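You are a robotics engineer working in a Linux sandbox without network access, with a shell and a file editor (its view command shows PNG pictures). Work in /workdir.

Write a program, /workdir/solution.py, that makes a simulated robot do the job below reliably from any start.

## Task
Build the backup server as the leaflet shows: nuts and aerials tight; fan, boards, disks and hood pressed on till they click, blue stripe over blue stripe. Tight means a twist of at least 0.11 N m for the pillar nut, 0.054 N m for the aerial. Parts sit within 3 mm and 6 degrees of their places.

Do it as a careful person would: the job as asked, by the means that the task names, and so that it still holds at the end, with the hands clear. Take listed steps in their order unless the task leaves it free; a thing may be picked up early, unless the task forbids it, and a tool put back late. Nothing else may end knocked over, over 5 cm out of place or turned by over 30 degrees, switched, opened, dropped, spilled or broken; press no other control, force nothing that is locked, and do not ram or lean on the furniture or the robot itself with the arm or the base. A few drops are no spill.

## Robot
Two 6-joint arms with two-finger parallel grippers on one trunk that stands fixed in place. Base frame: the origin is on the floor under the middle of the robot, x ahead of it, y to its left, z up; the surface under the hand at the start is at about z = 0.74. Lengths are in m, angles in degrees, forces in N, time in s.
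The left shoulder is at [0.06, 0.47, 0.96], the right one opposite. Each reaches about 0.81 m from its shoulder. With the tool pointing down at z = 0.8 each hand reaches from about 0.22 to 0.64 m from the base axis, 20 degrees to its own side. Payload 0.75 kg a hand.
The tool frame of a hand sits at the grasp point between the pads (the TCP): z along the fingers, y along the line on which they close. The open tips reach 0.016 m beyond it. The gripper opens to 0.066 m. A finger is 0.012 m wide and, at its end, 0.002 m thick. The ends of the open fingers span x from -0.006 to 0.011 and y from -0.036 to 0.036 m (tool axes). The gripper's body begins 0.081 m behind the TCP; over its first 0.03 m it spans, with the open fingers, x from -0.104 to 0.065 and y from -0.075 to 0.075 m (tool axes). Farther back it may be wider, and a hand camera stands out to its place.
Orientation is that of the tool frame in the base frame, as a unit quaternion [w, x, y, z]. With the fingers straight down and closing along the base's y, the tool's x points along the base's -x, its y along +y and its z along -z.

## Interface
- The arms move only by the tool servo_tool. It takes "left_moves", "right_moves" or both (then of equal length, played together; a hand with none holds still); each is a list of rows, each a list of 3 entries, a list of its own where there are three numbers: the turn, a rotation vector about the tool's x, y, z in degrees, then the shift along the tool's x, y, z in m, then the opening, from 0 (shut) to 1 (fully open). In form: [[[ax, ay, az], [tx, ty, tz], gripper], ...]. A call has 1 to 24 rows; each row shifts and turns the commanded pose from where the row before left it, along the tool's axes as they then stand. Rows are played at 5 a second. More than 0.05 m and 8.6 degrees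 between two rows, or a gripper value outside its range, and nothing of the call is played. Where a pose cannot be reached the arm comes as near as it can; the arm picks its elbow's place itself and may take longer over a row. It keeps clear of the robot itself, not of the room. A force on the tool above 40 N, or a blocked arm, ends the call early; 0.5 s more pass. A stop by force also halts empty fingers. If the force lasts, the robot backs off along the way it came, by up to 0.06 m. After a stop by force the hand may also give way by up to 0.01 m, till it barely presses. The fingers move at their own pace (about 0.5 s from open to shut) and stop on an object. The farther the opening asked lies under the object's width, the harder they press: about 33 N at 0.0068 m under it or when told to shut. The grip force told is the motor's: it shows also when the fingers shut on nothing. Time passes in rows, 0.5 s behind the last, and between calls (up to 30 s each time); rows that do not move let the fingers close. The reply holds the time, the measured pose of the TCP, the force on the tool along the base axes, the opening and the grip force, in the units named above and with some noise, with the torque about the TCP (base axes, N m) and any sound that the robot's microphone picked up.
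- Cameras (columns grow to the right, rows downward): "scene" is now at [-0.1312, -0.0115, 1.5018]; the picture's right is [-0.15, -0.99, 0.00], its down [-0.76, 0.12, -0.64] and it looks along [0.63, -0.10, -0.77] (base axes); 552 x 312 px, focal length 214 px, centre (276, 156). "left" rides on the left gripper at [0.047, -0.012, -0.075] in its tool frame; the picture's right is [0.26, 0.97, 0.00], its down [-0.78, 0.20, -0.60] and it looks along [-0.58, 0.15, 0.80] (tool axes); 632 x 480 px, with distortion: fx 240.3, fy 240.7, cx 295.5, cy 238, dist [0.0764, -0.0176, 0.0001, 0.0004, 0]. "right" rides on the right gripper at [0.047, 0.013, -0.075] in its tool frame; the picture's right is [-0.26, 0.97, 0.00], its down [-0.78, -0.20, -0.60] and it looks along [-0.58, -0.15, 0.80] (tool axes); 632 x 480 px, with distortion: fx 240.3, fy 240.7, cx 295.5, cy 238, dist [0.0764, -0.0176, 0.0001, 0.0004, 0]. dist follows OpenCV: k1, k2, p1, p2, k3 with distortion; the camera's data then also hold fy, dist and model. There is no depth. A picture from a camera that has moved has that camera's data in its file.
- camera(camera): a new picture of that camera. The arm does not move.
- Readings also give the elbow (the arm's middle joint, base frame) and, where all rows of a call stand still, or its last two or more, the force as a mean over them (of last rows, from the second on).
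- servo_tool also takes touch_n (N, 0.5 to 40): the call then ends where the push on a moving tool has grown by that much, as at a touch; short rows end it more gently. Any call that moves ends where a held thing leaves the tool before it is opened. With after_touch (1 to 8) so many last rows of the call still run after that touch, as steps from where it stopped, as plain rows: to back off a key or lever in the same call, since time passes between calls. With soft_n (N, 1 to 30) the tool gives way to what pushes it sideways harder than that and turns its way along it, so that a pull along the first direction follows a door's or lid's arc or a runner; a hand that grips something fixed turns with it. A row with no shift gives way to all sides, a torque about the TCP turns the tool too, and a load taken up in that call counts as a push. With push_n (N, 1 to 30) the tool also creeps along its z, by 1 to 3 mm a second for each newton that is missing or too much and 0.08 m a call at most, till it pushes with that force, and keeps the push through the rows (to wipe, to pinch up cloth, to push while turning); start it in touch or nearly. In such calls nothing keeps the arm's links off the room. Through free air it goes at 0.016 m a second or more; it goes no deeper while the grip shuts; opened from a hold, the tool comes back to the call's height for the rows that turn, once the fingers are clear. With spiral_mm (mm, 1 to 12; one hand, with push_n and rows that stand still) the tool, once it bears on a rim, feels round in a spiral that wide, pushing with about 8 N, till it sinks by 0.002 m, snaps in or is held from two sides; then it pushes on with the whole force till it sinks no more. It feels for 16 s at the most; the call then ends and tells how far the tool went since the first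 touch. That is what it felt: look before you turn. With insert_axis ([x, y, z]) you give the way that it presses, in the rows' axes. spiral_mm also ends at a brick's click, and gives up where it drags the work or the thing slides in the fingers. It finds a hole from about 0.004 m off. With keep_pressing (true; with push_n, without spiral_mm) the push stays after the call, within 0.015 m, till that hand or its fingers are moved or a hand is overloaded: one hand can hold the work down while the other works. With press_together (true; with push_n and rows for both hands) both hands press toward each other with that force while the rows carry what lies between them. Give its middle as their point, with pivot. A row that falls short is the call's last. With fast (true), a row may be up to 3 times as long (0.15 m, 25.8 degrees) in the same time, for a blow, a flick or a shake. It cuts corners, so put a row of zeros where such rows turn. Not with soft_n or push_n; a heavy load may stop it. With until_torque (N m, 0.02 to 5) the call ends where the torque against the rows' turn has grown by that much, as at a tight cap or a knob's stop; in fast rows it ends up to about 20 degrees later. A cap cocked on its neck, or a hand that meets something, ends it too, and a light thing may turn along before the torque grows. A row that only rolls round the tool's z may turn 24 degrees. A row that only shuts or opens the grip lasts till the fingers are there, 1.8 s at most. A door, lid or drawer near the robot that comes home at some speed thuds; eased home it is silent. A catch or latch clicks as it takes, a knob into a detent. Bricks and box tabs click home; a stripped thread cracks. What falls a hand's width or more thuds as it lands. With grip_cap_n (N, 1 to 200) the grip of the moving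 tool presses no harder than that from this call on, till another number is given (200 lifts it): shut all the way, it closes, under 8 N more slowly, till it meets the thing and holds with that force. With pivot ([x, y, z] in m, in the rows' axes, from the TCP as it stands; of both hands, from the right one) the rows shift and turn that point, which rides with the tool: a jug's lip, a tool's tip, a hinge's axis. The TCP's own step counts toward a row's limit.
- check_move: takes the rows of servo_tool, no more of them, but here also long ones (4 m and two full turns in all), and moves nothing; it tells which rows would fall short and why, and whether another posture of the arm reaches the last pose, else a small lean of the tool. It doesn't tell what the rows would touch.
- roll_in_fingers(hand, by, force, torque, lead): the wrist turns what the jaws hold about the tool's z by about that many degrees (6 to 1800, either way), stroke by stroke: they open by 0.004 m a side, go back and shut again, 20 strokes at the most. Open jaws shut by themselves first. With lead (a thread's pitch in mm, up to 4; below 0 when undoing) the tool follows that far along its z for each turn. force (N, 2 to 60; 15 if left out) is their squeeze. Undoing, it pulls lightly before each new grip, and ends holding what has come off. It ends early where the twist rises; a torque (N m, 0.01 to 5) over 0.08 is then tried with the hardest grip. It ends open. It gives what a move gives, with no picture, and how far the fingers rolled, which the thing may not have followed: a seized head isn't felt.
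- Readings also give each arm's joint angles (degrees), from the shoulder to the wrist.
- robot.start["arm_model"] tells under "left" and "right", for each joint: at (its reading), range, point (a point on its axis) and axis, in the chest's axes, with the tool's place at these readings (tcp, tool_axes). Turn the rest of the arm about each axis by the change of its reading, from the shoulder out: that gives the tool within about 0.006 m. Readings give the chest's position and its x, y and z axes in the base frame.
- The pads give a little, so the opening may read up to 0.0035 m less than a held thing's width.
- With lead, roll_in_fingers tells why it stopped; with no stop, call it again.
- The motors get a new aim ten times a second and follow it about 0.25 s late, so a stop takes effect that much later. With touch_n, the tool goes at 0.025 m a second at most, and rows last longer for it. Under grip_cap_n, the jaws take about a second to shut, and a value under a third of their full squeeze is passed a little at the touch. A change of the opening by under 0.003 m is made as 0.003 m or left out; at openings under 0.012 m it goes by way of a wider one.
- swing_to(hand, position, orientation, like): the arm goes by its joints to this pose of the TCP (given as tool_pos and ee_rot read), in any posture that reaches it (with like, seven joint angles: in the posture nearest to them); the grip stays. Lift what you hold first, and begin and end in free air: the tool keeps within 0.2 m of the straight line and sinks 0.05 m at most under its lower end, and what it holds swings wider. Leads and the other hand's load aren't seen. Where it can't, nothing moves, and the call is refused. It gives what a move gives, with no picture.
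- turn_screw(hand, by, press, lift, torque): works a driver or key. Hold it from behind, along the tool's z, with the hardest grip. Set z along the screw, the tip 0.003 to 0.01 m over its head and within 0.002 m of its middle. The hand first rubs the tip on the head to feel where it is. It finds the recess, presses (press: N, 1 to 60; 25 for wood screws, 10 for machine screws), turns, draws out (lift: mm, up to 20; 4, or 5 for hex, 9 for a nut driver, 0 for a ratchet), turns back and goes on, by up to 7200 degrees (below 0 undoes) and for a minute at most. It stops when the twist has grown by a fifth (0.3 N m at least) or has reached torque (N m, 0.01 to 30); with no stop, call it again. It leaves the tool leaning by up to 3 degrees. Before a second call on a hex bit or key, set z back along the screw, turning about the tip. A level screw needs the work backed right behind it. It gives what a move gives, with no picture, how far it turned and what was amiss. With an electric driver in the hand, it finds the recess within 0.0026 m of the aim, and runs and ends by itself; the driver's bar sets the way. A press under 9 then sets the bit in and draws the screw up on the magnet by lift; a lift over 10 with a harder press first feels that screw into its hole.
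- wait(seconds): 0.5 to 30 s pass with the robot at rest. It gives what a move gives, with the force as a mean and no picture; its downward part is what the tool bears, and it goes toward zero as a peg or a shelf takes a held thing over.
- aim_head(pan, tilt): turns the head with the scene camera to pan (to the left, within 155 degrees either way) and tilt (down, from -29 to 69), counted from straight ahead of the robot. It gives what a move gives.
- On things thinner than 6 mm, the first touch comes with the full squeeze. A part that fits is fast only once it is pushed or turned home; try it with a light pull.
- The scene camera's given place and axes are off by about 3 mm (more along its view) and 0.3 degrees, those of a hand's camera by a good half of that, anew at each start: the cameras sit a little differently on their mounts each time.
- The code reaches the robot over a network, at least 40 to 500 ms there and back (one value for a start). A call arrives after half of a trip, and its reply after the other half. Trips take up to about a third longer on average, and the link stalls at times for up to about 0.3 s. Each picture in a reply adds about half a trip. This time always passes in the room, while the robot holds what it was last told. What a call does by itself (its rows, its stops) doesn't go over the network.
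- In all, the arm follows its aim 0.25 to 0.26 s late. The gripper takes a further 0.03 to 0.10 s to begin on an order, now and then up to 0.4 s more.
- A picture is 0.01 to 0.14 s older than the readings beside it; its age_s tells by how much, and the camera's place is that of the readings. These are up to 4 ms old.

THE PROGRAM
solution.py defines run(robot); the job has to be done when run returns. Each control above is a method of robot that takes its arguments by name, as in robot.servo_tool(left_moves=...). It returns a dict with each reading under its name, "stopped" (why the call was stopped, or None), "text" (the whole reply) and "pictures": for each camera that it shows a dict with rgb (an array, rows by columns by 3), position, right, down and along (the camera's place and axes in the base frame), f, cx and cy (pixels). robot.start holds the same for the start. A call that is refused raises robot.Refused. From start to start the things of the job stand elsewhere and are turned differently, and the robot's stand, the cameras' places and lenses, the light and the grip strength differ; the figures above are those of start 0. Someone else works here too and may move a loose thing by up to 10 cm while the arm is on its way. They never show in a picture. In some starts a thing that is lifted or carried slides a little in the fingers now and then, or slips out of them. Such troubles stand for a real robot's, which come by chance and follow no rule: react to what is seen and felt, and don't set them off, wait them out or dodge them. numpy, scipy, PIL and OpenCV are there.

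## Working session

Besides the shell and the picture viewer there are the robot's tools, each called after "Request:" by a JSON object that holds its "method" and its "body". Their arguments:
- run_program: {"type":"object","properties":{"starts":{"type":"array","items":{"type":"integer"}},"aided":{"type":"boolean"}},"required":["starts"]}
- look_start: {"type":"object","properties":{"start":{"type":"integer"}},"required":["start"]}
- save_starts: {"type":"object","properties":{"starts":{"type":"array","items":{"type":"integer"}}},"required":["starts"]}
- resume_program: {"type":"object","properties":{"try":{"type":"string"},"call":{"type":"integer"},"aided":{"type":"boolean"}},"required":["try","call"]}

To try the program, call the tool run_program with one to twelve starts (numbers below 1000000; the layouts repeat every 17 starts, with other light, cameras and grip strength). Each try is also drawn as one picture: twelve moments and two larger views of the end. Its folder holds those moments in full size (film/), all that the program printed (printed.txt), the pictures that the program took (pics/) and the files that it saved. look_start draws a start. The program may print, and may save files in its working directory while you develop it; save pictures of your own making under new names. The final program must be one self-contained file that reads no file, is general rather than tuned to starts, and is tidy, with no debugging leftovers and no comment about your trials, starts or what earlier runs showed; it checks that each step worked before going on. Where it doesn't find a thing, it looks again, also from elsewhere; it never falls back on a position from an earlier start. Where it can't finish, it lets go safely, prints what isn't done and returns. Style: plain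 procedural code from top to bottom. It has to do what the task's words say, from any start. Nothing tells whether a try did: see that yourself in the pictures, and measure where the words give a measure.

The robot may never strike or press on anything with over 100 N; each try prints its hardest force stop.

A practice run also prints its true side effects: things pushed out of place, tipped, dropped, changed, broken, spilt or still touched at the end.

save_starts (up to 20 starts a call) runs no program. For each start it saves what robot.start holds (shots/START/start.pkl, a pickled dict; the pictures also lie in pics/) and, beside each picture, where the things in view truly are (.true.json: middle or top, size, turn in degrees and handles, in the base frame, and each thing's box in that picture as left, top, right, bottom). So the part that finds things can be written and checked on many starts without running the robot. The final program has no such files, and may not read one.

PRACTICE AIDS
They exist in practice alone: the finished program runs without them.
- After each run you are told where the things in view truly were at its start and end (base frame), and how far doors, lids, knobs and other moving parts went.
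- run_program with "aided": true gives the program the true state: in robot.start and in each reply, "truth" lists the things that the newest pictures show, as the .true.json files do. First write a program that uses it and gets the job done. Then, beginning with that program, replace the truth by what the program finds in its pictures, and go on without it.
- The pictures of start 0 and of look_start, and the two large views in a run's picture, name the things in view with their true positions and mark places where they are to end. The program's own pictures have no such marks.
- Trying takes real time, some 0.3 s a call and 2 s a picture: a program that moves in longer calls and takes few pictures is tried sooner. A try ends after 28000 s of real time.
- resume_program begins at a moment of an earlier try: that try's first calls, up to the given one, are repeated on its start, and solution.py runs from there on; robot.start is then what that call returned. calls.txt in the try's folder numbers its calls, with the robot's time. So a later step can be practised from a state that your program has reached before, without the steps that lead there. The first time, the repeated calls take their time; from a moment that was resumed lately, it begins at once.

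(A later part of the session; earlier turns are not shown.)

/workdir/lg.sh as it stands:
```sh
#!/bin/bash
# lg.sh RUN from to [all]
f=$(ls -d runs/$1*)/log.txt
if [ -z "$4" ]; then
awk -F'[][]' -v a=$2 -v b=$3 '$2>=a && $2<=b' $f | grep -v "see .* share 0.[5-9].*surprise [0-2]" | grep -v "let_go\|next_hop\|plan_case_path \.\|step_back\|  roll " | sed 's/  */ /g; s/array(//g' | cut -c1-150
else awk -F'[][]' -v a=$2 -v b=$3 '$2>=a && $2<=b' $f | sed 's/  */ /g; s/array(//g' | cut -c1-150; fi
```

Request:
{"method": "run_program", "body": {"starts": [156,157,158,159,160,161,162,163,164,165,166,167], "aided": true}}

```text
start 156: the program ran to its end; ended at 1854 s after 929 calls; force stops 0; side effects: none; picture: runs/067_start156/film.png
truly, at the start (base frame, m): server case middle [0.547, 0.045, 0.757], turned -92.0 degrees; processor middle [0.318, -0.053, 0.764], turned -82.0 degrees; heat sink middle [0.342, 0.106, 0.753], turned -90.0 degrees; pillar nut middle [0.394, 0.161, 0.747], turned -158.0 degrees; pillar nut middle [0.382, -0.191, 0.747], turned 4.0 degrees; cooling fan middle [0.413, -0.054, 0.746], turned -97.0 degrees; memory module middle [0.431, 0.277, 0.769], turned -95.0 degrees; memory module middle [0.427, 0.233, 0.769], turned -95.0 degrees; wireless card middle [0.366, 0.261, 0.77], turned -95.0 degrees; hard disk middle [0.547, 0.266, 0.789], turned -95.0 degrees; hard disk middle [0.543, 0.223, 0.789], turned -95.0 degrees; server hood middle [0.544, -0.185, 0.792], turned -5.0 degrees; aerial middle [0.338, -0.189, 0.796], turned -82.0 degrees; aerial middle [0.344, -0.234, 0.796], turned -82.0 degrees; peg holder middle [0.331, -0.14, 0.751], turned -82.0 degrees; webcam middle [0.425, 0.425, 0.749], turned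 -6.0 degrees
truly, at the end (base frame, m): server case middle [0.332, 0.086, 0.757], turned 100.0 degrees; server hood middle [0.332, 0.086, 0.802], turned 100.0 degrees; aerial middle [0.294, 0.003, 0.882], turned 39.0 degrees; aerial middle [0.268, 0.151, 0.882], turned -170.0 degrees; webcam middle [0.425, 0.425, 0.749], turned -6.0 degrees; brown pizza box left front ear middle [0.378, 0.581, 0.741], turned to -0.0 degrees (shut 90.0, open 0.0); brown pizza box inner wall middle [0.485, 0.524, 0.741], turned to -0.0 degrees (shut 90.0, open 0.0); brown pizza box wall top middle [0.485, 0.552, 0.741], turned to -0.0 degrees (shut 90.0, open 0.0); brown pizza box front wall middle [0.485, 0.581, 0.741], turned to -0.0 degrees (shut 90.0, open 0.0); brown pizza box left side middle [0.378, 0.688, 0.741], turned to -0.0 degrees (shut 90.0, open 0.0); usb hub middle [0.555, 0.43, 0.748], turned 5.0 degrees; slotted holder middle [0.478, 0.251, 0.754], turned -95.0 degrees; brown pizza box middle [0.485, 0.688, 0.741], turned 0.0 degrees; peg holder middle [0.33, -0.14, 0.751], turned -82.0 degrees; brown pizza box right front ear middle [0.592, 0.581, 0.741], turned to -0.0 degrees (shut 90.0, open 0.0)
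truly, parts that move: brown pizza box left front ear turns from 90 (shut) to 0 (open) degrees: -0 at the start, -0 to -0 on the way, -0 at the end; brown pizza box inner wall turns from 90 (shut) to 0 (open) degrees: -0 at the start, -0 to -0 on the way, -0 at the end; brown pizza box wall top turns from 90 (shut) to 0 (open) degrees: -0 at the start, -0 to -0 on the way, -0 at the end; brown pizza box front wall turns from 90 (shut) to 0 (open) degrees: -0 at the start, -0 to -0 on the way, -0 at the end; brown pizza box left side turns from 90 (shut) to 0 (open) degrees: -0 at the start, -0 to -0 on the way, -0 at the end; brown pizza box right front ear turns from 90 (shut) to 0 (open) degrees: -0 at the start, -0 to -0 on the way, -0 at the end
[36] Setback with the processor: the heat sink is not where it was
[145] Setback with the processor: a place is beyond the left hand's reach
[929] The server is built.

start 157: the program ran to its end; ended at 1597 s after 931 calls; force stops 0; side effects: none; picture: runs/067_start157/film.png
truly, at the start (base frame, m): server case middle [0.478, 0.067, 0.757], turned 92.0 degrees; processor middle [0.351, 0.012, 0.764], turned -89.0 degrees; heat sink middle [0.339, 0.17, 0.753], turned -162.0 degrees; pillar nut middle [0.308, -0.23, 0.747], turned 170.0 degrees; pillar nut middle [0.294, -0.178, 0.747], turned -96.0 degrees; cooling fan middle [0.319, 0.28, 0.746], turned -115.0 degrees; memory module middle [0.456, 0.328, 0.769], turned -95.0 degrees; memory module middle [0.452, 0.284, 0.769], turned -95.0 degrees; wireless card middle [0.391, 0.312, 0.77], turned -95.0 degrees; hard disk middle [0.573, 0.317, 0.789], turned -95.0 degrees; hard disk middle [0.568, 0.273, 0.789], turned -95.0 degrees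; server hood middle [0.536, -0.127, 0.792], turned 0.0 degrees; aerial middle [0.354, -0.125, 0.796], turned -89.0 degrees; aerial middle [0.355, -0.17, 0.796], turned -89.0 degrees; peg holder middle [0.353, -0.075, 0.751], turned -89.0 degrees; slotted holder middle [0.503, 0.301, 0.754], turned -95.0 degrees
truly, at the end (base frame, m): server case middle [0.394, 0.163, 0.757], turned 76.0 degrees; server hood middle [0.394, 0.163, 0.802], turned 76.0 degrees; aerial middle [0.326, 0.103, 0.882], turned 129.0 degrees; aerial middle [0.361, 0.248, 0.882], turned -59.0 degrees; webcam middle [0.425, 0.475, 0.749], turned -6.0 degrees; brown pizza box left front ear middle [0.378, 0.631, 0.741], turned to -0.0 degrees (shut 90.0, open 0.0); brown pizza box inner wall middle [0.485, 0.574, 0.741], turned to -0.0 degrees (shut 90.0, open 0.0); brown pizza box wall top middle [0.485, 0.602, 0.741], turned to -0.0 degrees (shut 90.0, open 0.0); brown pizza box front wall middle [0.485, 0.631, 0.741], turned to -0.0 degrees (shut 90.0, open 0.0); usb hub middle [0.555, 0.48, 0.748], turned 5.0 degrees; slotted holder middle [0.504, 0.303, 0.754], turned -96.0 degrees; brown pizza box left side middle [0.378, 0.738, 0.741], turned to -0.0 degrees (shut 90.0, open 0.0)
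truly, parts that move: brown pizza box left front ear turns from 90 (shut) to 0 (open) degrees: -0 at the start, -0 to -0 on the way, -0 at the end; brown pizza box inner wall turns from 90 (shut) to 0 (open) degrees: -0 at the start, -0 to -0 on the way, -0 at the end; brown pizza box wall top turns from 90 (shut) to 0 (open) degrees: -0 at the start, -0 to -0 on the way, -0 at the end; brown pizza box front wall turns from 90 (shut) to 0 (open) degrees: -0 at the start, -0 to -0 on the way, -0 at the end; brown pizza box left side turns from 90 (shut) to 0 (open) degrees: -0 at the start, -0 to -0 on the way, -0 at the end
[133] Setback with the heat sink: the heat sink is not where it was
[174] Setback with the heat sink: the heat sink is not where it was
[931] The server is built.

start 158: the program ran to its end; ended at 1524 s after 861 calls; force stops 0; side effects: none; picture: runs/067_start158/film.png
truly, at the start (base frame, m): server case middle [0.603, -0.029, 0.757], turned -95.0 degrees; processor middle [0.416, -0.109, 0.764], turned -96.0 degrees; heat sink middle [0.6, 0.295, 0.753], turned 91.0 degrees; pillar nut middle [0.335, -0.102, 0.747], turned 130.0 degrees; pillar nut middle [0.358, -0.289, 0.753], turned 172.0 degrees; cooling fan middle [0.406, 0.032, 0.746], turned -148.0 degrees; memory module middle [0.417, 0.21, 0.769], turned -90.0 degrees; memory module middle [0.417, 0.166, 0.769], turned -90.0 degrees; wireless card middle [0.354, 0.188, 0.77], turned -90.0 degrees; hard disk middle [0.534, 0.209, 0.789], turned -90.0 degrees; hard disk middle [0.534, 0.165, 0.789], turned -90.0 degrees; server hood middle [0.568, -0.236, 0.792], turned -7.0 degrees; aerial middle [0.402, -0.245, 0.796], turned -96.0 degrees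; aerial middle [0.398, -0.29, 0.796], turned -96.0 degrees; slotted holder middle [0.467, 0.188, 0.754], turned -90.0 degrees; peg holder middle [0.407, -0.195, 0.751], turned -96.0 degrees
truly, at the end (base frame, m): server case middle [0.408, 0.061, 0.757], turned 11.0 degrees; server hood middle [0.408, 0.061, 0.802], turned 11.0 degrees; aerial middle [0.325, 0.099, 0.882], turned 86.0 degrees; aerial middle [0.472, 0.126, 0.882], turned 55.0 degrees; brown pizza box left front ear middle [0.428, 0.531, 0.741], turned to -0.0 degrees (shut 90.0, open 0.0); webcam middle [0.475, 0.375, 0.749], turned -6.0 degrees; brown pizza box left side middle [0.428, 0.638, 0.741], turned to -0.0 degrees (shut 90.0, open 0.0); brown pizza box inner wall middle [0.535, 0.474, 0.741], turned to -0.0 degrees (shut 90.0, open 0.0); brown pizza box wall top middle [0.535, 0.502, 0.741], turned to -0.0 degrees (shut 90.0, open 0.0); brown pizza box front wall middle [0.535, 0.531, 0.741], turned to -0.0 degrees (shut 90.0, open 0.0); peg holder middle [0.407, -0.196, 0.751], turned -96.0 degrees; brown pizza box middle [0.535, 0.638, 0.741], turned 0.0 degrees; brown pizza box left back ear middle [0.428, 0.745, 0.741], turned to 0.0 degrees (shut 90.0, open 0.0); slotted holder middle [0.464, 0.197, 0.754], turned -89.0 degrees; usb hub middle [0.605, 0.38, 0.748], turned 5.0 degrees
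truly, parts that move: brown pizza box left front ear turns from 90 (shut) to 0 (open) degrees: -0 at the start, -0 to -0 on the way, -0 at the end; brown pizza box left side turns from 90 (shut) to 0 (open) degrees: -0 at the start, -0 to -0 on the way, -0 at the end; brown pizza box inner wall turns from 90 (shut) to 0 (open) degrees: -0 at the start, -0 to -0 on the way, -0 at the end; brown pizza box wall top turns from 90 (shut) to 0 (open) degrees: -0 at the start, -0 to -0 on the way, -0 at the end; brown pizza box front wall turns from 90 (shut) to 0 (open) degrees: -0 at the start, -0 to -0 on the way, -0 at the end; brown pizza box left back ear turns from 90 (shut) to 0 (open) degrees: 0 at the start, 0 to 0 on the way, 0 at the end
[861] The server is built.

start 159: the program ran to its end; ended at 1575 s after 941 calls; force stops 0; side effects: none; picture: runs/067_start159/film.png
truly, at the start (base frame, m): server case middle [0.448, 0.027, 0.757], turned -95.0 degrees; processor middle [0.224, -0.019, 0.764], turned -93.0 degrees; heat sink middle [0.301, 0.097, 0.753], turned 161.0 degrees; pillar nut middle [0.301, 0.011, 0.747], turned 133.0 degrees; pillar nut middle [0.276, -0.096, 0.747], turned 67.0 degrees; cooling fan middle [0.321, -0.05, 0.746], turned 87.0 degrees; memory module middle [0.324, 0.255, 0.769], turned -95.0 degrees; memory module middle [0.32, 0.211, 0.769], turned -95.0 degrees; wireless card middle [0.26, 0.239, 0.77], turned -95.0 degrees; hard disk middle [0.441, 0.244, 0.789], turned -95.0 degrees; hard disk middle [0.437, 0.201, 0.789], turned -95.0 degrees; server hood middle [0.438, -0.191, 0.792], turned 7.0 degrees; aerial middle [0.216, -0.156, 0.796], turned -93.0 degrees; aerial middle [0.214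, -0.201, 0.796], turned -93.0 degrees; slotted holder middle [0.372, 0.229, 0.754], turned -95.0 degrees; peg holder middle [0.219, -0.106, 0.751], turned -93.0 degrees
truly, at the end (base frame, m): server case middle [0.35, 0.028, 0.757], turned -101.0 degrees; server hood middle [0.35, 0.028, 0.802], turned -101.0 degrees; aerial middle [0.415, 0.092, 0.882], turned 95.0 degrees; aerial middle [0.386, -0.055, 0.882], turned 96.0 degrees; webcam middle [0.325, 0.425, 0.749], turned -6.0 degrees; brown pizza box left front ear middle [0.278, 0.581, 0.741], turned to -0.0 degrees (shut 90.0, open 0.0); brown pizza box inner wall middle [0.385, 0.524, 0.741], turned to -0.0 degrees (shut 90.0, open 0.0); brown pizza box wall top middle [0.385, 0.552, 0.741], turned to -0.0 degrees (shut 90.0, open 0.0); brown pizza box front wall middle [0.385, 0.581, 0.741], turned to -0.0 degrees (shut 90.0, open 0.0); usb hub middle [0.455, 0.43, 0.748], turned 5.0 degrees; brown pizza box left side middle [0.278, 0.688, 0.741], turned to -0.0 degrees (shut 90.0, open 0.0); brown pizza box right front ear middle [0.492, 0.581, 0.741], turned to -0.0 degrees (shut 90.0, open 0.0); brown pizza box middle [0.385, 0.688, 0.741], turned 0.0 degrees; slotted holder middle [0.372, 0.228, 0.754], turned -95.0 degrees; brown pizza box right side middle [0.492, 0.688, 0.741], turned to -0.0 degrees (shut 90.0, open 0.0); brown pizza box left back ear middle [0.278, 0.795, 0.741], turned to 0.0 degrees (shut 90.0, open 0.0)
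truly, parts that move: brown pizza box left front ear turns from 90 (shut) to 0 (open) degrees: -0 at the start, -0 to -0 on the way, -0 at the end; brown pizza box inner wall turns from 90 (shut) to 0 (open) degrees: -0 at the start, -0 to -0 on the way, -0 at the end; brown pizza box wall top turns from 90 (shut) to 0 (open) degrees: -0 at the start, -0 to -0 on the way, -0 at the end; brown pizza box front wall turns from 90 (shut) to 0 (open) degrees: -0 at the start, -0 to -0 on the way, -0 at the end; brown pizza box left side turns from 90 (shut) to 0 (open) degrees: -0 at the start, -0 to -0 on the way, -0 at the end; brown pizza box right front ear turns from 90 (shut) to 0 (open) degrees: -0 at the start, -0 to -0 on the way, -0 at the end; brown pizza box right side turns from 90 (shut) to 0 (open) degrees: -0 at the start, -0 to -0 on the way, -0 at the end; brown pizza box left back ear turns from 90 (shut) to 0 (open) degrees: 0 at the start, 0 to 0 on the way, 0 at the end
[941] The server is built.

start 160: the program ran to its end; ended at 1643 s after 951 calls; force stops 0; side effects: none; picture: runs/067_start160/film.png
truly, at the start (base frame, m): server case middle [0.562, 0.002, 0.757], turned -85.0 degrees; processor middle [0.317, -0.055, 0.764], turned -82.0 degrees; heat sink middle [0.334, 0.054, 0.753], turned 38.0 degrees; pillar nut middle [0.342, -0.137, 0.761], turned -24.0 degrees; pillar nut middle [0.391, -0.328, 0.747], turned -117.0 degrees; cooling fan middle [0.318, 0.191, 0.746], turned -98.0 degrees; memory module middle [0.461, 0.222, 0.769], turned -87.0 degrees; memory module middle [0.463, 0.178, 0.769], turned -87.0 degrees; wireless card middle [0.399, 0.196, 0.77], turned -87.0 degrees; hard disk middle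 [0.578, 0.228, 0.789], turned -87.0 degrees; hard disk middle [0.58, 0.184, 0.789], turned -87.0 degrees; server hood middle [0.543, -0.24, 0.792], turned 6.0 degrees; aerial middle [0.335, -0.19, 0.796], turned -82.0 degrees; aerial middle [0.341, -0.235, 0.796], turned -82.0 degrees; peg holder middle [0.329, -0.141, 0.751], turned -82.0 degrees; slotted holder middle [0.512, 0.202, 0.754], turned -87.0 degrees
truly, at the end (base frame, m): server case middle [0.378, 0.067, 0.757], turned -3.0 degrees; server hood middle [0.378, 0.067, 0.802], turned -4.0 degrees; aerial middle [0.306, 0.124, 0.882], turned 102.0 degrees; aerial middle [0.456, 0.115, 0.882], turned 30.0 degrees; brown pizza box left front ear middle [0.378, 0.531, 0.741], turned to -0.0 degrees (shut 90.0, open 0.0); webcam middle [0.425, 0.375, 0.749], turned -6.0 degrees; brown pizza box left side middle [0.378, 0.638, 0.741], turned to -0.0 degrees (shut 90.0, open 0.0); brown pizza box inner wall middle [0.485, 0.474, 0.741], turned to -0.0 degrees (shut 90.0, open 0.0); brown pizza box wall top middle [0.485, 0.502, 0.741], turned to -0.0 degrees (shut 90.0, open 0.0); brown pizza box front wall middle [0.485, 0.531, 0.741], turned to -0.0 degrees (shut 90.0, open 0.0); brown pizza box middle [0.485, 0.638, 0.741], turned 0.0 degrees; usb hub middle [0.555, 0.38, 0.748], turned 5.0 degrees; brown pizza box left back ear middle [0.378, 0.745, 0.741], turned to 0.0 degrees (shut 90.0, open 0.0); brown pizza box right front ear middle [0.592, 0.531, 0.741], turned to -0.0 degrees (shut 90.0, open 0.0); peg holder middle [0.329, -0.14, 0.751], turned -82.0 degrees
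truly, parts that move: brown pizza box left front ear turns from 90 (shut) to 0 (open) degrees: -0 at the start, -0 to -0 on the way, -0 at the end; brown pizza box inner wall turns from 90 (shut) to 0 (open) degrees: -0 at the start, -0 to -0 on the way, -0 at the end; brown pizza box left side turns from 90 (shut) to 0 (open) degrees: -0 at the start, -0 to -0 on the way, -0 at the end; brown pizza box wall top turns from 90 (shut) to 0 (open) degrees: -0 at the start, -0 to -0 on the way, -0 at the end; brown pizza box front wall turns from 90 (shut) to 0 (open) degrees: -0 at the start, -0 to -0 on the way, -0 at the end; brown pizza box left back ear turns from 90 (shut) to 0 (open) degrees: 0 at the start, 0 to 0 on the way, 0 at the end; brown pizza box right front ear turns from 90 (shut) to 0 (open) degrees: -0 at the start, -0 to -0 on the way, -0 at the end
[951] The server is built.

start 161: the program ran to its end; ended at 1575 s after 882 calls; force stops 0; side effects: none; picture: runs/067_start161/film.png
truly, at the start (base frame, m): server case middle [0.551, 0.131, 0.757], turned -82.0 degrees; processor middle [0.315, 0.025, 0.764], turned -83.0 degrees; heat sink middle [0.363, 0.243, 0.753], turned -78.0 degrees; pillar nut middle [0.281, 0.115, 0.747], turned -173.0 degrees; pillar nut middle [0.379, -0.088, 0.747], turned -18.0 degrees; cooling fan middle [0.374, 0.162, 0.746], turned -83.0 degrees; memory module middle [0.438, 0.399, 0.769], turned -87.0 degrees; memory module middle [0.44, 0.355, 0.769], turned -87.0 degrees; wireless card middle [0.376, 0.373, 0.77], turned -87.0 degrees; hard disk middle [0.555, 0.405, 0.789], turned -87.0 degrees; hard disk middle [0.557, 0.361, 0.789], turned -87.0 degrees; server hood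 middle [0.54, -0.095, 0.792], turned 0.0 degrees; aerial middle [0.332, -0.111, 0.796], turned -83.0 degrees; aerial middle [0.338, -0.155, 0.796], turned -83.0 degrees; slotted holder middle [0.489, 0.379, 0.754], turned -87.0 degrees; webcam middle [0.425, 0.525, 0.749], turned -6.0 degrees
truly, at the end (base frame, m): server case middle [0.43, 0.125, 0.757], turned 21.0 degrees; server hood middle [0.43, 0.125, 0.802], turned 21.0 degrees; aerial middle [0.342, 0.147, 0.882], turned -85.0 degrees; aerial middle [0.482, 0.2, 0.882], turned -129.0 degrees; webcam middle [0.425, 0.525, 0.749], turned -6.0 degrees; slotted holder middle [0.489, 0.379, 0.754], turned -87.0 degrees; brown pizza box left front ear middle [0.378, 0.681, 0.741], turned to -0.0 degrees (shut 90.0, open 0.0); brown pizza box inner wall middle [0.485, 0.624, 0.741], turned to -0.0 degrees (shut 90.0, open 0.0); usb hub middle [0.555, 0.53, 0.748], turned 5.0 degrees; brown pizza box wall top middle [0.485, 0.652, 0.741], turned to -0.0 degrees (shut 90.0, open 0.0); brown pizza box front wall middle [0.485, 0.681, 0.741], turned to -0.0 degrees (shut 90.0, open 0.0)
truly, parts that move: brown pizza box inner wall turns from 90 (shut) to 0 (open) degrees: -0 at the start, -0 to -0 on the way, -0 at the end; brown pizza box left front ear turns from 90 (shut) to 0 (open) degrees: -0 at the start, -0 to -0 on the way, -0 at the end; brown pizza box wall top turns from 90 (shut) to 0 (open) degrees: -0 at the start, -0 to -0 on the way, -0 at the end; brown pizza box front wall turns from 90 (shut) to 0 (open) degrees: -0 at the start, -0 to -0 on the way, -0 at the end
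[529] Setback with the memory 1: the memory 1 does not go home
[882] The server is built.

start 162: the program ran to its end; ended at 1494 s after 936 calls; force stops 0; side effects: none; picture: runs/067_start162/film.png
truly, at the start (base frame, m): server case middle [0.487, 0.055, 0.757], turned -79.0 degrees; processor middle [0.308, -0.07, 0.764], turned -96.0 degrees; heat sink middle [0.302, 0.138, 0.753], turned -105.0 degrees; pillar nut middle [0.358, 0.041, 0.747], turned -159.0 degrees; pillar nut middle [0.243, 0.069, 0.753], turned -173.0 degrees; cooling fan middle [0.268, 0.045, 0.746], turned -111.0 degrees; memory module middle [0.34, 0.284, 0.769], turned -97.0 degrees; memory module middle [0.334, 0.241, 0.769], turned -97.0 degrees; wireless card middle [0.274, 0.27, 0.77], turned -97.0 degrees; hard disk middle [0.456, 0.271, 0.789], turned -97.0 degrees; hard disk middle [0.451, 0.227, 0.789], turned -97.0 degrees; server hood middle [0.47, -0.177, 0.792], turned 175.0 degrees; aerial middle [0.294, -0.207, 0.796], turned -96.0 degrees; aerial middle [0.29, -0.251, 0.796], turned -96.0 degrees; slotted holder middle [0.386, 0.257, 0.754], turned -97.0 degrees; peg holder middle [0.299, -0.157, 0.751], turned -96.0 degrees
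truly, at the end (base frame, m): server case middle [0.386, 0.057, 0.757], turned -127.0 degrees; server hood middle [0.386, 0.057, 0.802], turned -127.0 degrees; aerial middle [0.473, 0.086, 0.882], turned -171.0 degrees; aerial middle [0.383, -0.034, 0.882], turned 23.0 degrees; webcam middle [0.375, 0.425, 0.749], turned -6.0 degrees; brown pizza box left front ear middle [0.328, 0.581, 0.741], turned to -0.0 degrees (shut 90.0, open 0.0); brown pizza box inner wall middle [0.435, 0.524, 0.741], turned to -0.0 degrees (shut 90.0, open 0.0); brown pizza box wall top middle [0.435, 0.552, 0.741], turned to -0.0 degrees (shut 90.0, open 0.0); brown pizza box front wall middle [0.435, 0.581, 0.741], turned to -0.0 degrees (shut 90.0, open 0.0); usb hub middle [0.505, 0.43, 0.748], turned 5.0 degrees; brown pizza box left side middle [0.328, 0.688, 0.741], turned to -0.0 degrees (shut 90.0, open 0.0); slotted holder middle [0.386, 0.256, 0.754], turned -97.0 degrees; brown pizza box middle [0.435, 0.688, 0.741], turned 0.0 degrees; brown pizza box right front ear middle [0.542, 0.581, 0.741], turned to -0.0 degrees (shut 90.0, open 0.0); peg holder middle [0.299, -0.158, 0.751], turned -96.0 degrees; brown pizza box left back ear middle [0.328, 0.795, 0.741], turned to 0.0 degrees (shut 90.0, open 0.0)
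truly, parts that move: brown pizza box left front ear turns from 90 (shut) to 0 (open) degrees: -0 at the start, -0 to -0 on the way, -0 at the end; brown pizza box inner wall turns from 90 (shut) to 0 (open) degrees: -0 at the start, -0 to -0 on the way, -0 at the end; brown pizza box wall top turns from 90 (shut) to 0 (open) degrees: -0 at the start, -0 to -0 on the way, -0 at the end; brown pizza box front wall turns from 90 (shut) to 0 (open) degrees: -0 at the start, -0 to -0 on the way, -0 at the end; brown pizza box left side turns from 90 (shut) to 0 (open) degrees: -0 at the start, -0 to -0 on the way, -0 at the end; brown pizza box right front ear turns from 90 (shut) to 0 (open) degrees: -0 at the start, -0 to -0 on the way, -0 at the end; brown pizza box left back ear turns from 90 (shut) to 0 (open) degrees: 0 at the start, 0 to 0 on the way, 0 at the end
[128] Setback with the heat sink: the heat sink is not where it was
[862] Setback with the aerial 2: the case is not where it was
[936] The server is built.

start 163: the program ran to its end; ended at 1711 s after 1028 calls; force stops 0; side effects: none; picture: runs/067_start163/film.png
truly, at the start (base frame, m): server case middle [0.449, 0.006, 0.757], turned 0.0 degrees; processor middle [0.233, -0.073, 0.764], turned -80.0 degrees; heat sink middle [0.255, 0.1, 0.753], turned 95.0 degrees; pillar nut middle [0.54, -0.119, 0.747], turned 69.0 degrees; cooling fan middle [0.24, 0.018, 0.746], turned 142.0 degrees; memory module middle [0.336, 0.235, 0.769], turned -95.0 degrees; memory module middle [0.333, 0.191, 0.769], turned -95.0 degrees; wireless card middle [0.271, 0.218, 0.77], turned -95.0 degrees; hard disk middle [0.453, 0.226, 0.789], turned -95.0 degrees; hard disk middle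 [0.449, 0.182, 0.789], turned -95.0 degrees; server hood middle [0.404, -0.201, 0.792], turned 102.0 degrees; aerial middle [0.255, -0.208, 0.796], turned -80.0 degrees; aerial middle [0.263, -0.252, 0.796], turned -80.0 degrees; slotted holder middle [0.384, 0.209, 0.754], turned -95.0 degrees; peg holder middle [0.247, -0.159, 0.751], turned -80.0 degrees; webcam middle [0.325, 0.375, 0.749], turned -6.0 degrees
truly, at the end (base frame, m): server case middle [0.346, 0.015, 0.757], turned 16.0 degrees; server hood middle [0.346, 0.015, 0.802], turned 16.0 degrees; aerial middle [0.26, 0.045, 0.882], turned 46.0 degrees; aerial middle [0.404, 0.086, 0.882], turned -149.0 degrees; brown pizza box left front ear middle [0.278, 0.531, 0.741], turned to -0.0 degrees (shut 90.0, open 0.0); webcam middle [0.325, 0.375, 0.749], turned -6.0 degrees; brown pizza box inner wall middle [0.385, 0.474, 0.741], turned to -0.0 degrees (shut 90.0, open 0.0); brown pizza box wall top middle [0.385, 0.502, 0.741], turned to -0.0 degrees (shut 90.0, open 0.0); brown pizza box front wall middle [0.385, 0.531, 0.741], turned to -0.0 degrees (shut 90.0, open 0.0); brown pizza box left side middle [0.278, 0.638, 0.741], turned to -0.0 degrees (shut 90.0, open 0.0); usb hub middle [0.455, 0.38, 0.748], turned 5.0 degrees; brown pizza box middle [0.385, 0.638, 0.741], turned 0.0 degrees; brown pizza box right front ear middle [0.492, 0.531, 0.741], turned to -0.0 degrees (shut 90.0, open 0.0); brown pizza box right side middle [0.492, 0.638, 0.741], turned to -0.0 degrees (shut 90.0, open 0.0); brown pizza box left back ear middle [0.278, 0.745, 0.741], turned to 0.0 degrees (shut 90.0, open 0.0); slotted holder middle [0.383, 0.211, 0.754], turned -95.0 degrees
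truly, parts that move: brown pizza box left front ear turns from 90 (shut) to 0 (open) degrees: -0 at the start, -0 to -0 on the way, -0 at the end; brown pizza box inner wall turns from 90 (shut) to 0 (open) degrees: -0 at the start, -0 to -0 on the way, -0 at the end; brown pizza box wall top turns from 90 (shut) to 0 (open) degrees: -0 at the start, -0 to -0 on the way, -0 at the end; brown pizza box front wall turns from 90 (shut) to 0 (open) degrees: -0 at the start, -0 to -0 on the way, -0 at the end; brown pizza box left side turns from 90 (shut) to 0 (open) degrees: -0 at the start, -0 to -0 on the way, -0 at the end; brown pizza box right front ear turns from 90 (shut) to 0 (open) degrees: -0 at the start, -0 to -0 on the way, -0 at the end; brown pizza box right side turns from 90 (shut) to 0 (open) degrees: -0 at the start, -0 to -0 on the way, -0 at the end; brown pizza box left back ear turns from 90 (shut) to 0 (open) degrees: 0 at the start, 0 to 0 on the way, 0 at the end
[117] Setback with the heat sink: the heat sink is not where it was
[331] Setback with the nut 2: a place is beyond the right hand's reach
[614] Setback with the memory 2: the card holder is not where it was
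[1028] The server is built.

start 164: the program ran to its end; ended at 1476 s after 819 calls; force stops 7, the hardest at 44 N; side effects: server disk1 is still touched; picture: runs/067_start164/film.png
truly, at the start (base frame, m): server case middle [0.526, 0.024, 0.757], turned -92.0 degrees; processor middle [0.3, -0.076, 0.764], turned -87.0 degrees; heat sink middle [0.3, 0.107, 0.753], turned -88.0 degrees; pillar nut middle [0.272, 0.22, 0.747], turned 148.0 degrees; pillar nut middle [0.237, 0.202, 0.747], turned -156.0 degrees; cooling fan middle [0.311, -0.007, 0.746], turned -86.0 degrees; memory module middle [0.401, 0.262, 0.769], turned -79.0 degrees; memory module middle [0.41, 0.219, 0.769], turned -79.0 degrees; wireless card middle [0.344, 0.228, 0.77], turned -79.0 degrees; hard disk middle [0.516, 0.284, 0.789], turned -79.0 degrees; hard disk middle [0.525, 0.241, 0.789], turned -79.0 degrees; server hood middle [0.48, -0.185, 0.792], turned -1.0 degrees; aerial middle [0.307, -0.213, 0.796], turned -87.0 degrees; aerial middle [0.31, -0.258, 0.796], turned -87.0 degrees; peg holder middle [0.305, -0.163, 0.751], turned -87.0 degrees; webcam middle [0.375, 0.425, 0.749], turned -6.0 degrees
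truly, at the end (base frame, m): server case middle [0.314, 0.055, 0.757], turned 170.0 degrees; heat sink middle [0.346, 0.05, 0.775], turned -10.0 degrees; pillar nut middle [0.354, 0.092, 0.783], turned 118.0 degrees; pillar nut middle [0.339, 0.005, 0.783], turned 60.0 degrees; cooling fan middle [0.346, 0.05, 0.79], turned 80.0 degrees; memory module middle [0.392, 0.041, 0.767], turned 170.0 degrees; memory module middle [0.301, 0.057, 0.767], turned 170.0 degrees; wireless card middle [0.39, 0.097, 0.768], turned 170.0 degrees; hard disk middle [0.27, 0.062, 0.787], turned 170.0 degrees; hard disk middle [0.244, 0.105, 0.815], turned 168.0 degrees; server hood middle [0.48, -0.185, 0.792], turned -1.0 degrees; aerial middle [0.308, -0.213, 0.796], turned -87.0 degrees; aerial middle [0.31, -0.258, 0.796], turned -87.0 degrees; peg holder middle [0.305, -0.163, 0.751], turned -87.0 degrees; slotted holder middle [0.454, 0.25, 0.754], turned -79.0 degrees; webcam middle [0.378, 0.425, 0.749], turned -6.0 degrees
truly, parts that move: brown pizza box left front ear turns from 90 (shut) to 0 (open) degrees: -0 at the start, -0 to -0 on the way, -0 at the end; brown pizza box inner wall turns from 90 (shut) to 0 (open) degrees: -0 at the start, -0 to -0 on the way, -0 at the end
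[742] Setback with the disk 2: the right hand met something
[748] Setback with the disk 2: the right hand met something
[755] Setback with the disk 2: the right hand met something
[762] Setback with the disk 2: the right hand met something
[769] Setback with the disk 2: the right hand met something
[777] Setback with the disk 2: the case is not where it was
[813] Setback with the disk 2: the right hand met something
[819] Setback with the disk 2: the right hand met something
ABORT too many setbacks

start 165: the program ran to its end; ended at 355 s after 211 calls; force stops 0; side effects: none; picture: runs/067_start165/film.png
truly, at the start (base frame, m): server case middle [0.492, 0.134, 0.757], turned -85.0 degrees; processor middle [0.306, 0.035, 0.764], turned -86.0 degrees; heat sink middle [0.267, 0.197, 0.753], turned -176.0 degrees; pillar nut middle [0.339, 0.163, 0.747], turned 179.0 degrees; pillar nut middle [0.238, 0.071, 0.747], turned 48.0 degrees; cooling fan middle [0.363, 0.129, 0.746], turned 173.0 degrees; memory module middle [0.394, 0.339, 0.769], turned -78.0 degrees; memory module middle [0.403, 0.296, 0.769], turned -78.0 degrees; wireless card middle [0.337, 0.304, 0.77], turned -78.0 degrees; hard disk middle [0.509, 0.363, 0.789], turned -78.0 degrees; hard disk middle [0.518, 0.319, 0.789], turned -78.0 degrees; server hood middle [0.475, -0.072, 0.792], turned 6.0 degrees; aerial middle [0.316, -0.101, 0.796], turned -86.0 degrees; aerial middle [0.319, -0.146, 0.796], turned -86.0 degrees; peg holder middle [0.312, -0.052, 0.751], turned -86.0 degrees; slotted holder middle [0.447, 0.327, 0.754], turned -78.0 degrees
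truly, at the end (base frame, m): server case middle [0.449, 0.146, 0.757], turned 51.0 degrees; processor middle [0.429, 0.12, 0.76], turned 51.0 degrees; heat sink middle [0.244, 0.269, 0.753], turned -172.0 degrees; cooling fan middle [0.288, 0.102, 0.746], turned -165.0 degrees; memory module middle [0.394, 0.339, 0.769], turned -78.0 degrees; memory module middle [0.403, 0.296, 0.769], turned -78.0 degrees; wireless card middle [0.337, 0.304, 0.77], turned -78.0 degrees; hard disk middle [0.509, 0.363, 0.789], turned -78.0 degrees; hard disk middle [0.518, 0.319, 0.789], turned -78.0 degrees; server hood middle [0.475, -0.072, 0.792], turned 6.0 degrees; aerial middle [0.316, -0.101, 0.796], turned -86.0 degrees; aerial middle [0.319, -0.146, 0.796], turned -86.0 degrees; slotted holder middle [0.447, 0.327, 0.754], turned -78.0 degrees; leaflet middle [0.708, 0.102, 0.873], turned -90.0 degrees; peg holder middle [0.312, -0.052, 0.751], turned -86.0 degrees; usb hub middle [0.505, 0.53, 0.748], turned 5.0 degrees
truly, parts that move: brown pizza box left front ear turns from 90 (shut) to 0 (open) degrees: -0 at the start, -0 to -0 on the way, -0 at the end; brown pizza box inner wall turns from 90 (shut) to 0 (open) degrees: -0 at the start, -0 to -0 on the way, -0 at the end
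[132] Setback with the heat sink: the heat sink is not where it was
[159] Setback with the heat sink: no grip leads the heat sink to its seat
[176] Setback with the heat sink: no grip leads the heat sink to its seat
[176] Setback with the heat sink: no grip leads the heat sink to its seat
[194] Setback with the heat sink: no grip leads the heat sink to its seat
[194] Setback with the heat sink: no grip leads the heat sink to its seat
[211] Setback with the heat sink: no grip leads the heat sink to its seat
[211] Setback with the heat sink: no grip leads the heat sink to its seat
ABORT too many setbacks

start 166: the program ran to its end; ended at 1650 s after 903 calls; force stops 0; side effects: none; picture: runs/067_start166/film.png
truly, at the start (base frame, m): server case middle [0.523, 0.093, 0.757], turned -89.0 degrees; processor middle [0.329, 0.008, 0.764], turned -90.0 degrees; heat sink middle [0.339, 0.149, 0.753], turned 20.0 degrees; pillar nut middle [0.417, 0.046, 0.747], turned -6.0 degrees; pillar nut middle [0.64, 0.035, 0.747], turned -137.0 degrees; cooling fan middle [0.533, 0.368, 0.746], turned -159.0 degrees; memory module middle [0.46, 0.296, 0.769], turned -90.0 degrees; memory module middle [0.459, 0.252, 0.769], turned -90.0 degrees; wireless card middle [0.397, 0.275, 0.77], turned -90.0 degrees; hard disk middle [0.577, 0.296, 0.789], turned -90.0 degrees; hard disk middle [0.576, 0.252, 0.789], turned -90.0 degrees; server hood middle [0.517, -0.133, 0.792], turned 6.0 degrees; aerial middle [0.329, -0.129, 0.796], turned -90.0 degrees; aerial middle [0.329, -0.174, 0.796], turned -90.0 degrees; peg holder middle [0.329, -0.079, 0.751], turned -90.0 degrees; slotted holder middle [0.509, 0.274, 0.754], turned -90.0 degrees
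truly, at the end (base frame, m): server case middle [0.429, 0.116, 0.757], turned 18.0 degrees; server hood middle [0.429, 0.116, 0.802], turned 18.0 degrees; aerial middle [0.341, 0.143, 0.882], turned -117.0 degrees; aerial middle [0.484, 0.189, 0.882], turned -72.0 degrees; webcam middle [0.425, 0.475, 0.749], turned -6.0 degrees; brown pizza box left front ear middle [0.378, 0.631, 0.741], turned to -0.0 degrees (shut 90.0, open 0.0); brown pizza box inner wall middle [0.485, 0.574, 0.741], turned to -0.0 degrees (shut 90.0, open 0.0); brown pizza box wall top middle [0.485, 0.602, 0.741], turned to -0.0 degrees (shut 90.0, open 0.0); brown pizza box front wall middle [0.485, 0.631, 0.741], turned to -0.0 degrees (shut 90.0, open 0.0); usb hub middle [0.555, 0.48, 0.748], turned 5.0 degrees; brown pizza box left side middle [0.378, 0.738, 0.741], turned to -0.0 degrees (shut 90.0, open 0.0); slotted holder middle [0.509, 0.274, 0.754], turned -90.0 degrees; brown pizza box middle [0.485, 0.738, 0.741], turned 0.0 degrees
truly, parts that move: brown pizza box left front ear turns from 90 (shut) to 0 (open) degrees: -0 at the start, -0 to -0 on the way, -0 at the end; brown pizza box inner wall turns from 90 (shut) to 0 (open) degrees: -0 at the start, -0 to -0 on the way, -0 at the end; brown pizza box wall top turns from 90 (shut) to 0 (open) degrees: -0 at the start, -0 to -0 on the way, -0 at the end; brown pizza box front wall turns from 90 (shut) to 0 (open) degrees: -0 at the start, -0 to -0 on the way, -0 at the end; brown pizza box left side turns from 90 (shut) to 0 (open) degrees: -0 at the start, -0 to -0 on the way, -0 at the end
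[903] The server is built.

start 167: the program ran to its end; ended at 1281 s after 786 calls; force stops 0; side effects: none; picture: runs/067_start167/film.png
truly, at the start (base frame, m): server case middle [0.512, 0.005, 0.757], turned -101.0 degrees; processor middle [0.339, -0.114, 0.764], turned -96.0 degrees; heat sink middle [0.393, 0.302, 0.753], turned 91.0 degrees; pillar nut middle [0.385, 0.069, 0.747], turned 178.0 degrees; pillar nut middle [0.291, 0.157, 0.747], turned 172.0 degrees; cooling fan middle [0.368, 0.031, 0.746], turned -115.0 degrees; memory module middle [0.454, 0.213, 0.769], turned -91.0 degrees; memory module middle [0.453, 0.169, 0.769], turned -91.0 degrees; wireless card middle [0.391, 0.192, 0.77], turned -91.0 degrees; hard disk middle [0.571, 0.21, 0.789], turned -91.0 degrees; hard disk middle [0.57, 0.166, 0.789], turned -91.0 degrees; server hood middle [0.495, -0.243, 0.792], turned -5.0 degrees; aerial middle [0.326, -0.25, 0.796], turned -96.0 degrees; aerial middle [0.322, -0.295, 0.796], turned -96.0 degrees; webcam middle [0.425, 0.375, 0.749], turned -6.0 degrees; slotted holder middle [0.503, 0.19, 0.754], turned -91.0 degrees
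truly, at the end (base frame, m): server case middle [0.367, 0.038, 0.757], turned -102.0 degrees; server hood middle [0.367, 0.038, 0.802], turned -102.0 degrees; aerial middle [0.434, 0.1, 0.882], turned -16.0 degrees; aerial middle [0.402, -0.047, 0.882], turned 17.0 degrees; brown pizza box left front ear middle [0.378, 0.531, 0.741], turned to -0.0 degrees (shut 90.0, open 0.0); webcam middle [0.425, 0.375, 0.749], turned -6.0 degrees; brown pizza box left side middle [0.378, 0.638, 0.741], turned to -0.0 degrees (shut 90.0, open 0.0); brown pizza box inner wall middle [0.485, 0.474, 0.741], turned to -0.0 degrees (shut 90.0, open 0.0); brown pizza box wall top middle [0.485, 0.502, 0.741], turned to -0.0 degrees (shut 90.0, open 0.0); brown pizza box front wall middle [0.485, 0.531, 0.741], turned to -0.0 degrees (shut 90.0, open 0.0); peg holder middle [0.329, -0.202, 0.751], turned -96.0 degrees; brown pizza box middle [0.485, 0.638, 0.741], turned 0.0 degrees; usb hub middle [0.555, 0.38, 0.748], turned 5.0 degrees; brown pizza box left back ear middle [0.378, 0.745, 0.741], turned to 0.0 degrees (shut 90.0, open 0.0); brown pizza box right front ear middle [0.592, 0.531, 0.741], turned to -0.0 degrees (shut 90.0, open 0.0)
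truly, parts that move: brown pizza box left front ear turns from 90 (shut) to 0 (open) degrees: -0 at the start, -0 to -0 on the way, -0 at the end; brown pizza box left side turns from 90 (shut) to 0 (open) degrees: -0 at the start, -0 to -0 on the way, -0 at the end; brown pizza box inner wall turns from 90 (shut) to 0 (open) degrees: -0 at the start, -0 to -0 on the way, -0 at the end; brown pizza box wall top turns from 90 (shut) to 0 (open) degrees: -0 at the start, -0 to -0 on the way, -0 at the end; brown pizza box front wall turns from 90 (shut) to 0 (open) degrees: -0 at the start, -0 to -0 on the way, -0 at the end; brown pizza box left back ear turns from 90 (shut) to 0 (open) degrees: 0 at the start, 0 to 0 on the way, 0 at the end; brown pizza box right front ear turns from 90 (shut) to 0 (open) degrees: -0 at the start, -0 to -0 on the way, -0 at the end
[786] The server is built.
```

```bash
cd /workdir && ./lg.sh 067_start164 690 820 all | cut -c1-170 | head -90
```

```text
[690] push to 7.2 3N -> [-1.4 -2.2 11.2] [-0.4 -0.1 0.2] F [-1.1 6.8 12.8] T [ 0.08 0.27 -0.09] w 8.8 sq 30
[693] push to 13.6 0N -> [-1. -2.9 12.9] [-0. -0.1 0.5] F [ 0. -0.8 1.1] T [0.09 0. 0.01] w 8.8 sq 30
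[694] push to 7.9 3N -> [-0.1 -3. 5.7] [-0.1 0.1 -0.1] F [ 1.4 -1.1 0.6] T [-0.09 -0.1 0.08] w 8.8 sq 30
[695] push to 0.7 3N -> [-0.5 -2.7 0.6] [-0.3 -0.2 0. ] F [-2.3 3. 3.7] T [ 0.16 -0.13 -0.08] w 8.8 sq 30
[696] push to 0.0 9N -> [-0.5 -2.4 0.7] [0.4 0.2 0.1] F [ 2.2 -5.7 4.1] T [ 0.33 -0.02 -0.07] w 8.8 sq 30
[697] push to 0.0 14N -> [-0.8 -1.1 -1. ] [ 0.3 -0.1 0.2] F [-1.1 0.5 12.1] T [ 0.05 -0.01 0.08] w 8.8 sq 30
[698] <servo_tool> None ['heard: snap']
[698] push to 0.0 19N -> [-0.8 0.3 -2. ] [0.7 0.1 0.2] F [ 1.2 -3.8 19.7] T [0.21 0. 0.02] w 8.8 sq 30
[698] let_go left case
[700] let_go done 2s F [ 0. -0.3 -1.1] T [ 0.09 0.01 -0.03] w 17.8 sq 0
[702] see case True share 0.57 n 549 surprise 0.7 [-0.1 0.2 -0. 0.1 -0. 0. ]
[702] BUILT disk 1 True calls 33 real 41 true [0.27, 0.063, 0.787] yaw 170.0 tilt 0 est-true [ 3. -2. 0.]
[702] CHECKPOINT done disk 1 call 702
[702] next_hop disk 2 . .
[702] next_hop done 0s 
[702] pick left disk 2 [528 240 753 -79 0] lean 0 w 10 at [ 0. 0. 60.]
[707] see card holder True share 0.75 n 413 surprise 1.2 [-0.1 0.6 0.7 0.1 -0.2 0. ]
[707] see disk 2 True share 0.42 n 175 surprise 1.4 [-0.6 -0. -0.1 -0.6 -0.6 -0. ]
[709] see card holder True share 0.75 n 350 surprise 1.4 [ 0.2 -0.3 -0.2 -0. -0.2 0. ]
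[709] see disk 2 True share 0.37 n 199 surprise 1.0 [ 0.2 -0.3 -0.1 -0.2 -0.1 -0. ]
[711] pick done 8s ('F [-0.2 -0.1 4.7] T [ 0.09 -0.09 0.01] w 8.8 sq 30', [ 0.2, 0. , 0.5, -0. , -0.1, 0. ]))
[713] held disk 2 [ 0.2 0. 0.5 -0. -0.1 0. ] true [0.524, 0.242, 0.818] yaw -79.0 tilt 0 est-true [ 3. -2. -0.]
[713] line_up left [77 0 12 0 0] 0.020100000000000003 False
[717] see case True share 0.59 n 350 surprise 0.9 [ 0.1 0.4 0.3 0.2 -0.1 -0. ]
[717] held disk 2 [ 0.2 0. 0.5 -0. -0.1 0. ] true [0.239, 0.069, 0.837] yaw 170.0 tilt 1 est-true [ 3. -1. -2.]
[719] see case True share 0.63 n 279 surprise 1.6 [ 0.1 0.5 0.1 0.1 0.1 -0. ]
[719] held disk 2 [ 0.2 0. 0.5 -0. -0.1 0. ] true [0.237, 0.067, 0.811] yaw 170.0 tilt 1 est-true [ 3. -2. -1.]
[720] line_up done 10s [ 0.2 0. 0.5 -0. -0.1 0. ]
[721] push to 13.6 0N -> [ 0. 0.5 14.4] [-0.1 -0.1 -0.2] F [2.1 0.5 6.3] T [-0.08 0.09 0.05] w 8.8 sq 30
[722] push to 9.4 3N -> [-0.8 -2. 11.7] [-0.3 0.1 -0. ] F [ 0.9 4.3 10.6] T [-0.08 0.11 -0.08] w 8.8 sq 30
[723] push to 6.7 3N -> [-0.9 -5.1 8.4] [-0.8 -0.3 0.2] F [-2.8 12.6 11.6] T [-0.15 0.02 -0.01] w 8.8 sq 30
[725] square_up left
[735] square_up done 14s [ 0.2 0. -0.2 -0. -0.1 0. ]
[735] line_up left [77 0 12 0 0] 0.020100000000000003 True
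[739] see case True share 0.62 n 318 surprise 0.6 [-0. 0.4 0.2 0.1 -0.1 0. ]
[739] held disk 2 [ 0.2 0. -0.2 -0. -0.1 0. ] true [0.235, 0.067, 0.833] yaw 170.0 tilt 2 est-true [ 3. -1. 3.]
[741] <servo_tool> stopped in row 24 (right hand): the force on the tool passed its limit at 40 N (the readings are from after the stop) (hand on the 
[742] PRINT Setback with the disk 2: the right hand met something
[742] CHECKPOINT setback1 call 742
[742] step_back
[742] next_hop disk 2 . .
[742] next_hop done 0s 
[742] line_up left [77 0 12 0 0] 0.020100000000000003 True
[745] see case True share 0.52 n 322 surprise 0.9 [ 0. 0.3 -0.1 -0.1 -0.2 0. ]
[745] held disk 2 [ 0.2 0. -0.2 -0. -0.1 0. ] true [0.24, 0.093, 0.824] yaw 168.0 tilt 2 est-true [ 3. -1. 2.]
[747] <servo_tool> stopped in row 5 (right hand): the force on the tool passed its limit at 44 N (the readings are from after the stop) (hand on the o
[748] PRINT Setback with the disk 2: the right hand met something
[748] CHECKPOINT setback2 call 748
[748] step_back
[749] next_hop disk 2 . .
[749] next_hop done 0s 
[749] line_up left [77 0 12 0 0] 0.020100000000000003 True
[752] see case True share 0.62 n 365 surprise 0.6 [ 0. -0. 0.2 -0.2 0. 0. ]
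[752] held disk 2 [ 0.2 0. -0.2 -0. -0.1 0. ] true [0.249, 0.115, 0.813] yaw 167.0 tilt 6 est-true [ 3. -2. 3.]
[754] <servo_tool> stopped in row 5 (right hand): the force on the tool passed its limit at 44 N (the readings are from after the stop) (hand on the o
[755] PRINT Setback with the disk 2: the right hand met something
[755] CHECKPOINT setback3 call 755
[755] step_back
[756] next_hop disk 2 . .
[756] next_hop done 0s 
[756] line_up left [77 0 12 0 0] 0.020100000000000003 True
[759] see case True share 0.58 n 402 surprise 0.8 [ 0.4 0.1 -0.3 -0.2 -0. 0. ]
[759] held disk 2 [ 0.2 0. -0.2 -0. -0.1 0. ] true [0.254, 0.127, 0.813] yaw 165.0 tilt 5 est-true [ 4. -0. 3.]
[761] <servo_tool> stopped in row 8 (right hand): the force on the tool passed its limit at 42 N (the readings are from after the stop) (hand on the o
[762] PRINT Setback with the disk 2: the right hand met something
[762] CHECKPOINT setback4 call 762
[762] step_back
[763] next_hop disk 2 . .
[763] next_hop done 0s 
[763] line_up left [77 0 12 0 0] 0.020100000000000003 True
[766] see case True share 0.58 n 340 surprise 0.4 [-0.1 0.3 0.1 0.1 -0. -0. ]
[766] held disk 2 [ 0.2 0. -0.2 -0. -0.1 0. ] true [0.259, 0.141, 0.814] yaw 164.0 tilt 6 est-true [3. 1. 3.]
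[768] <servo_tool> stopped in row 5 (right hand): the force on the tool passed its limit at 40 N (the readings are from after the stop) (hand on the o
[769] PRINT Setback with the disk 2: the right hand met something
[769] CHECKPOINT setback5 call 769
[769] step_back
[770] next_hop disk 2 . .
[770] next_hop done 0s 
[770] line_up left [77 0 12 0 0] 0.020100000000000003 True
[773] see case True share 0.59 n 270 surprise 0.5 [-0. 0.3 0.1 0.2 0. 0. ]
[773] held disk 2 [ 0.2 0. -0.2 -0. -0.1 0. ] true [0.268, 0.153, 0.809] yaw 163.0 tilt 6 est-true [ 4. 0. 10.]
[777] see case False share 0.14 n 414 surprise 1.6 [-1.9 -2.3 1. -0.3 0.2 0.1]
[777] see case False share 0.14 n 400 surprise 1.0 [-2.3 -2.2 0.6 -0.1 0.2 -0.4]
[777] see case False share 0.10 n 333 surprise 1.5 [-9.7 -2.2 0.1 -0. -0.2 -0.2]
[777] lose case
[777] PRINT Setback with the disk 2: the case is not where it was
[777] CHECKPOINT setback6 call 777
[777] step_back
[807] find_large case .
[807] find_large done 0s (None, [317., 53., 740.]), np.float64(1.0), 'true [0.314, 0.055, 0.757] yaw 170.0 tilt 0 est-true [ 3. -2. 0.]')
```

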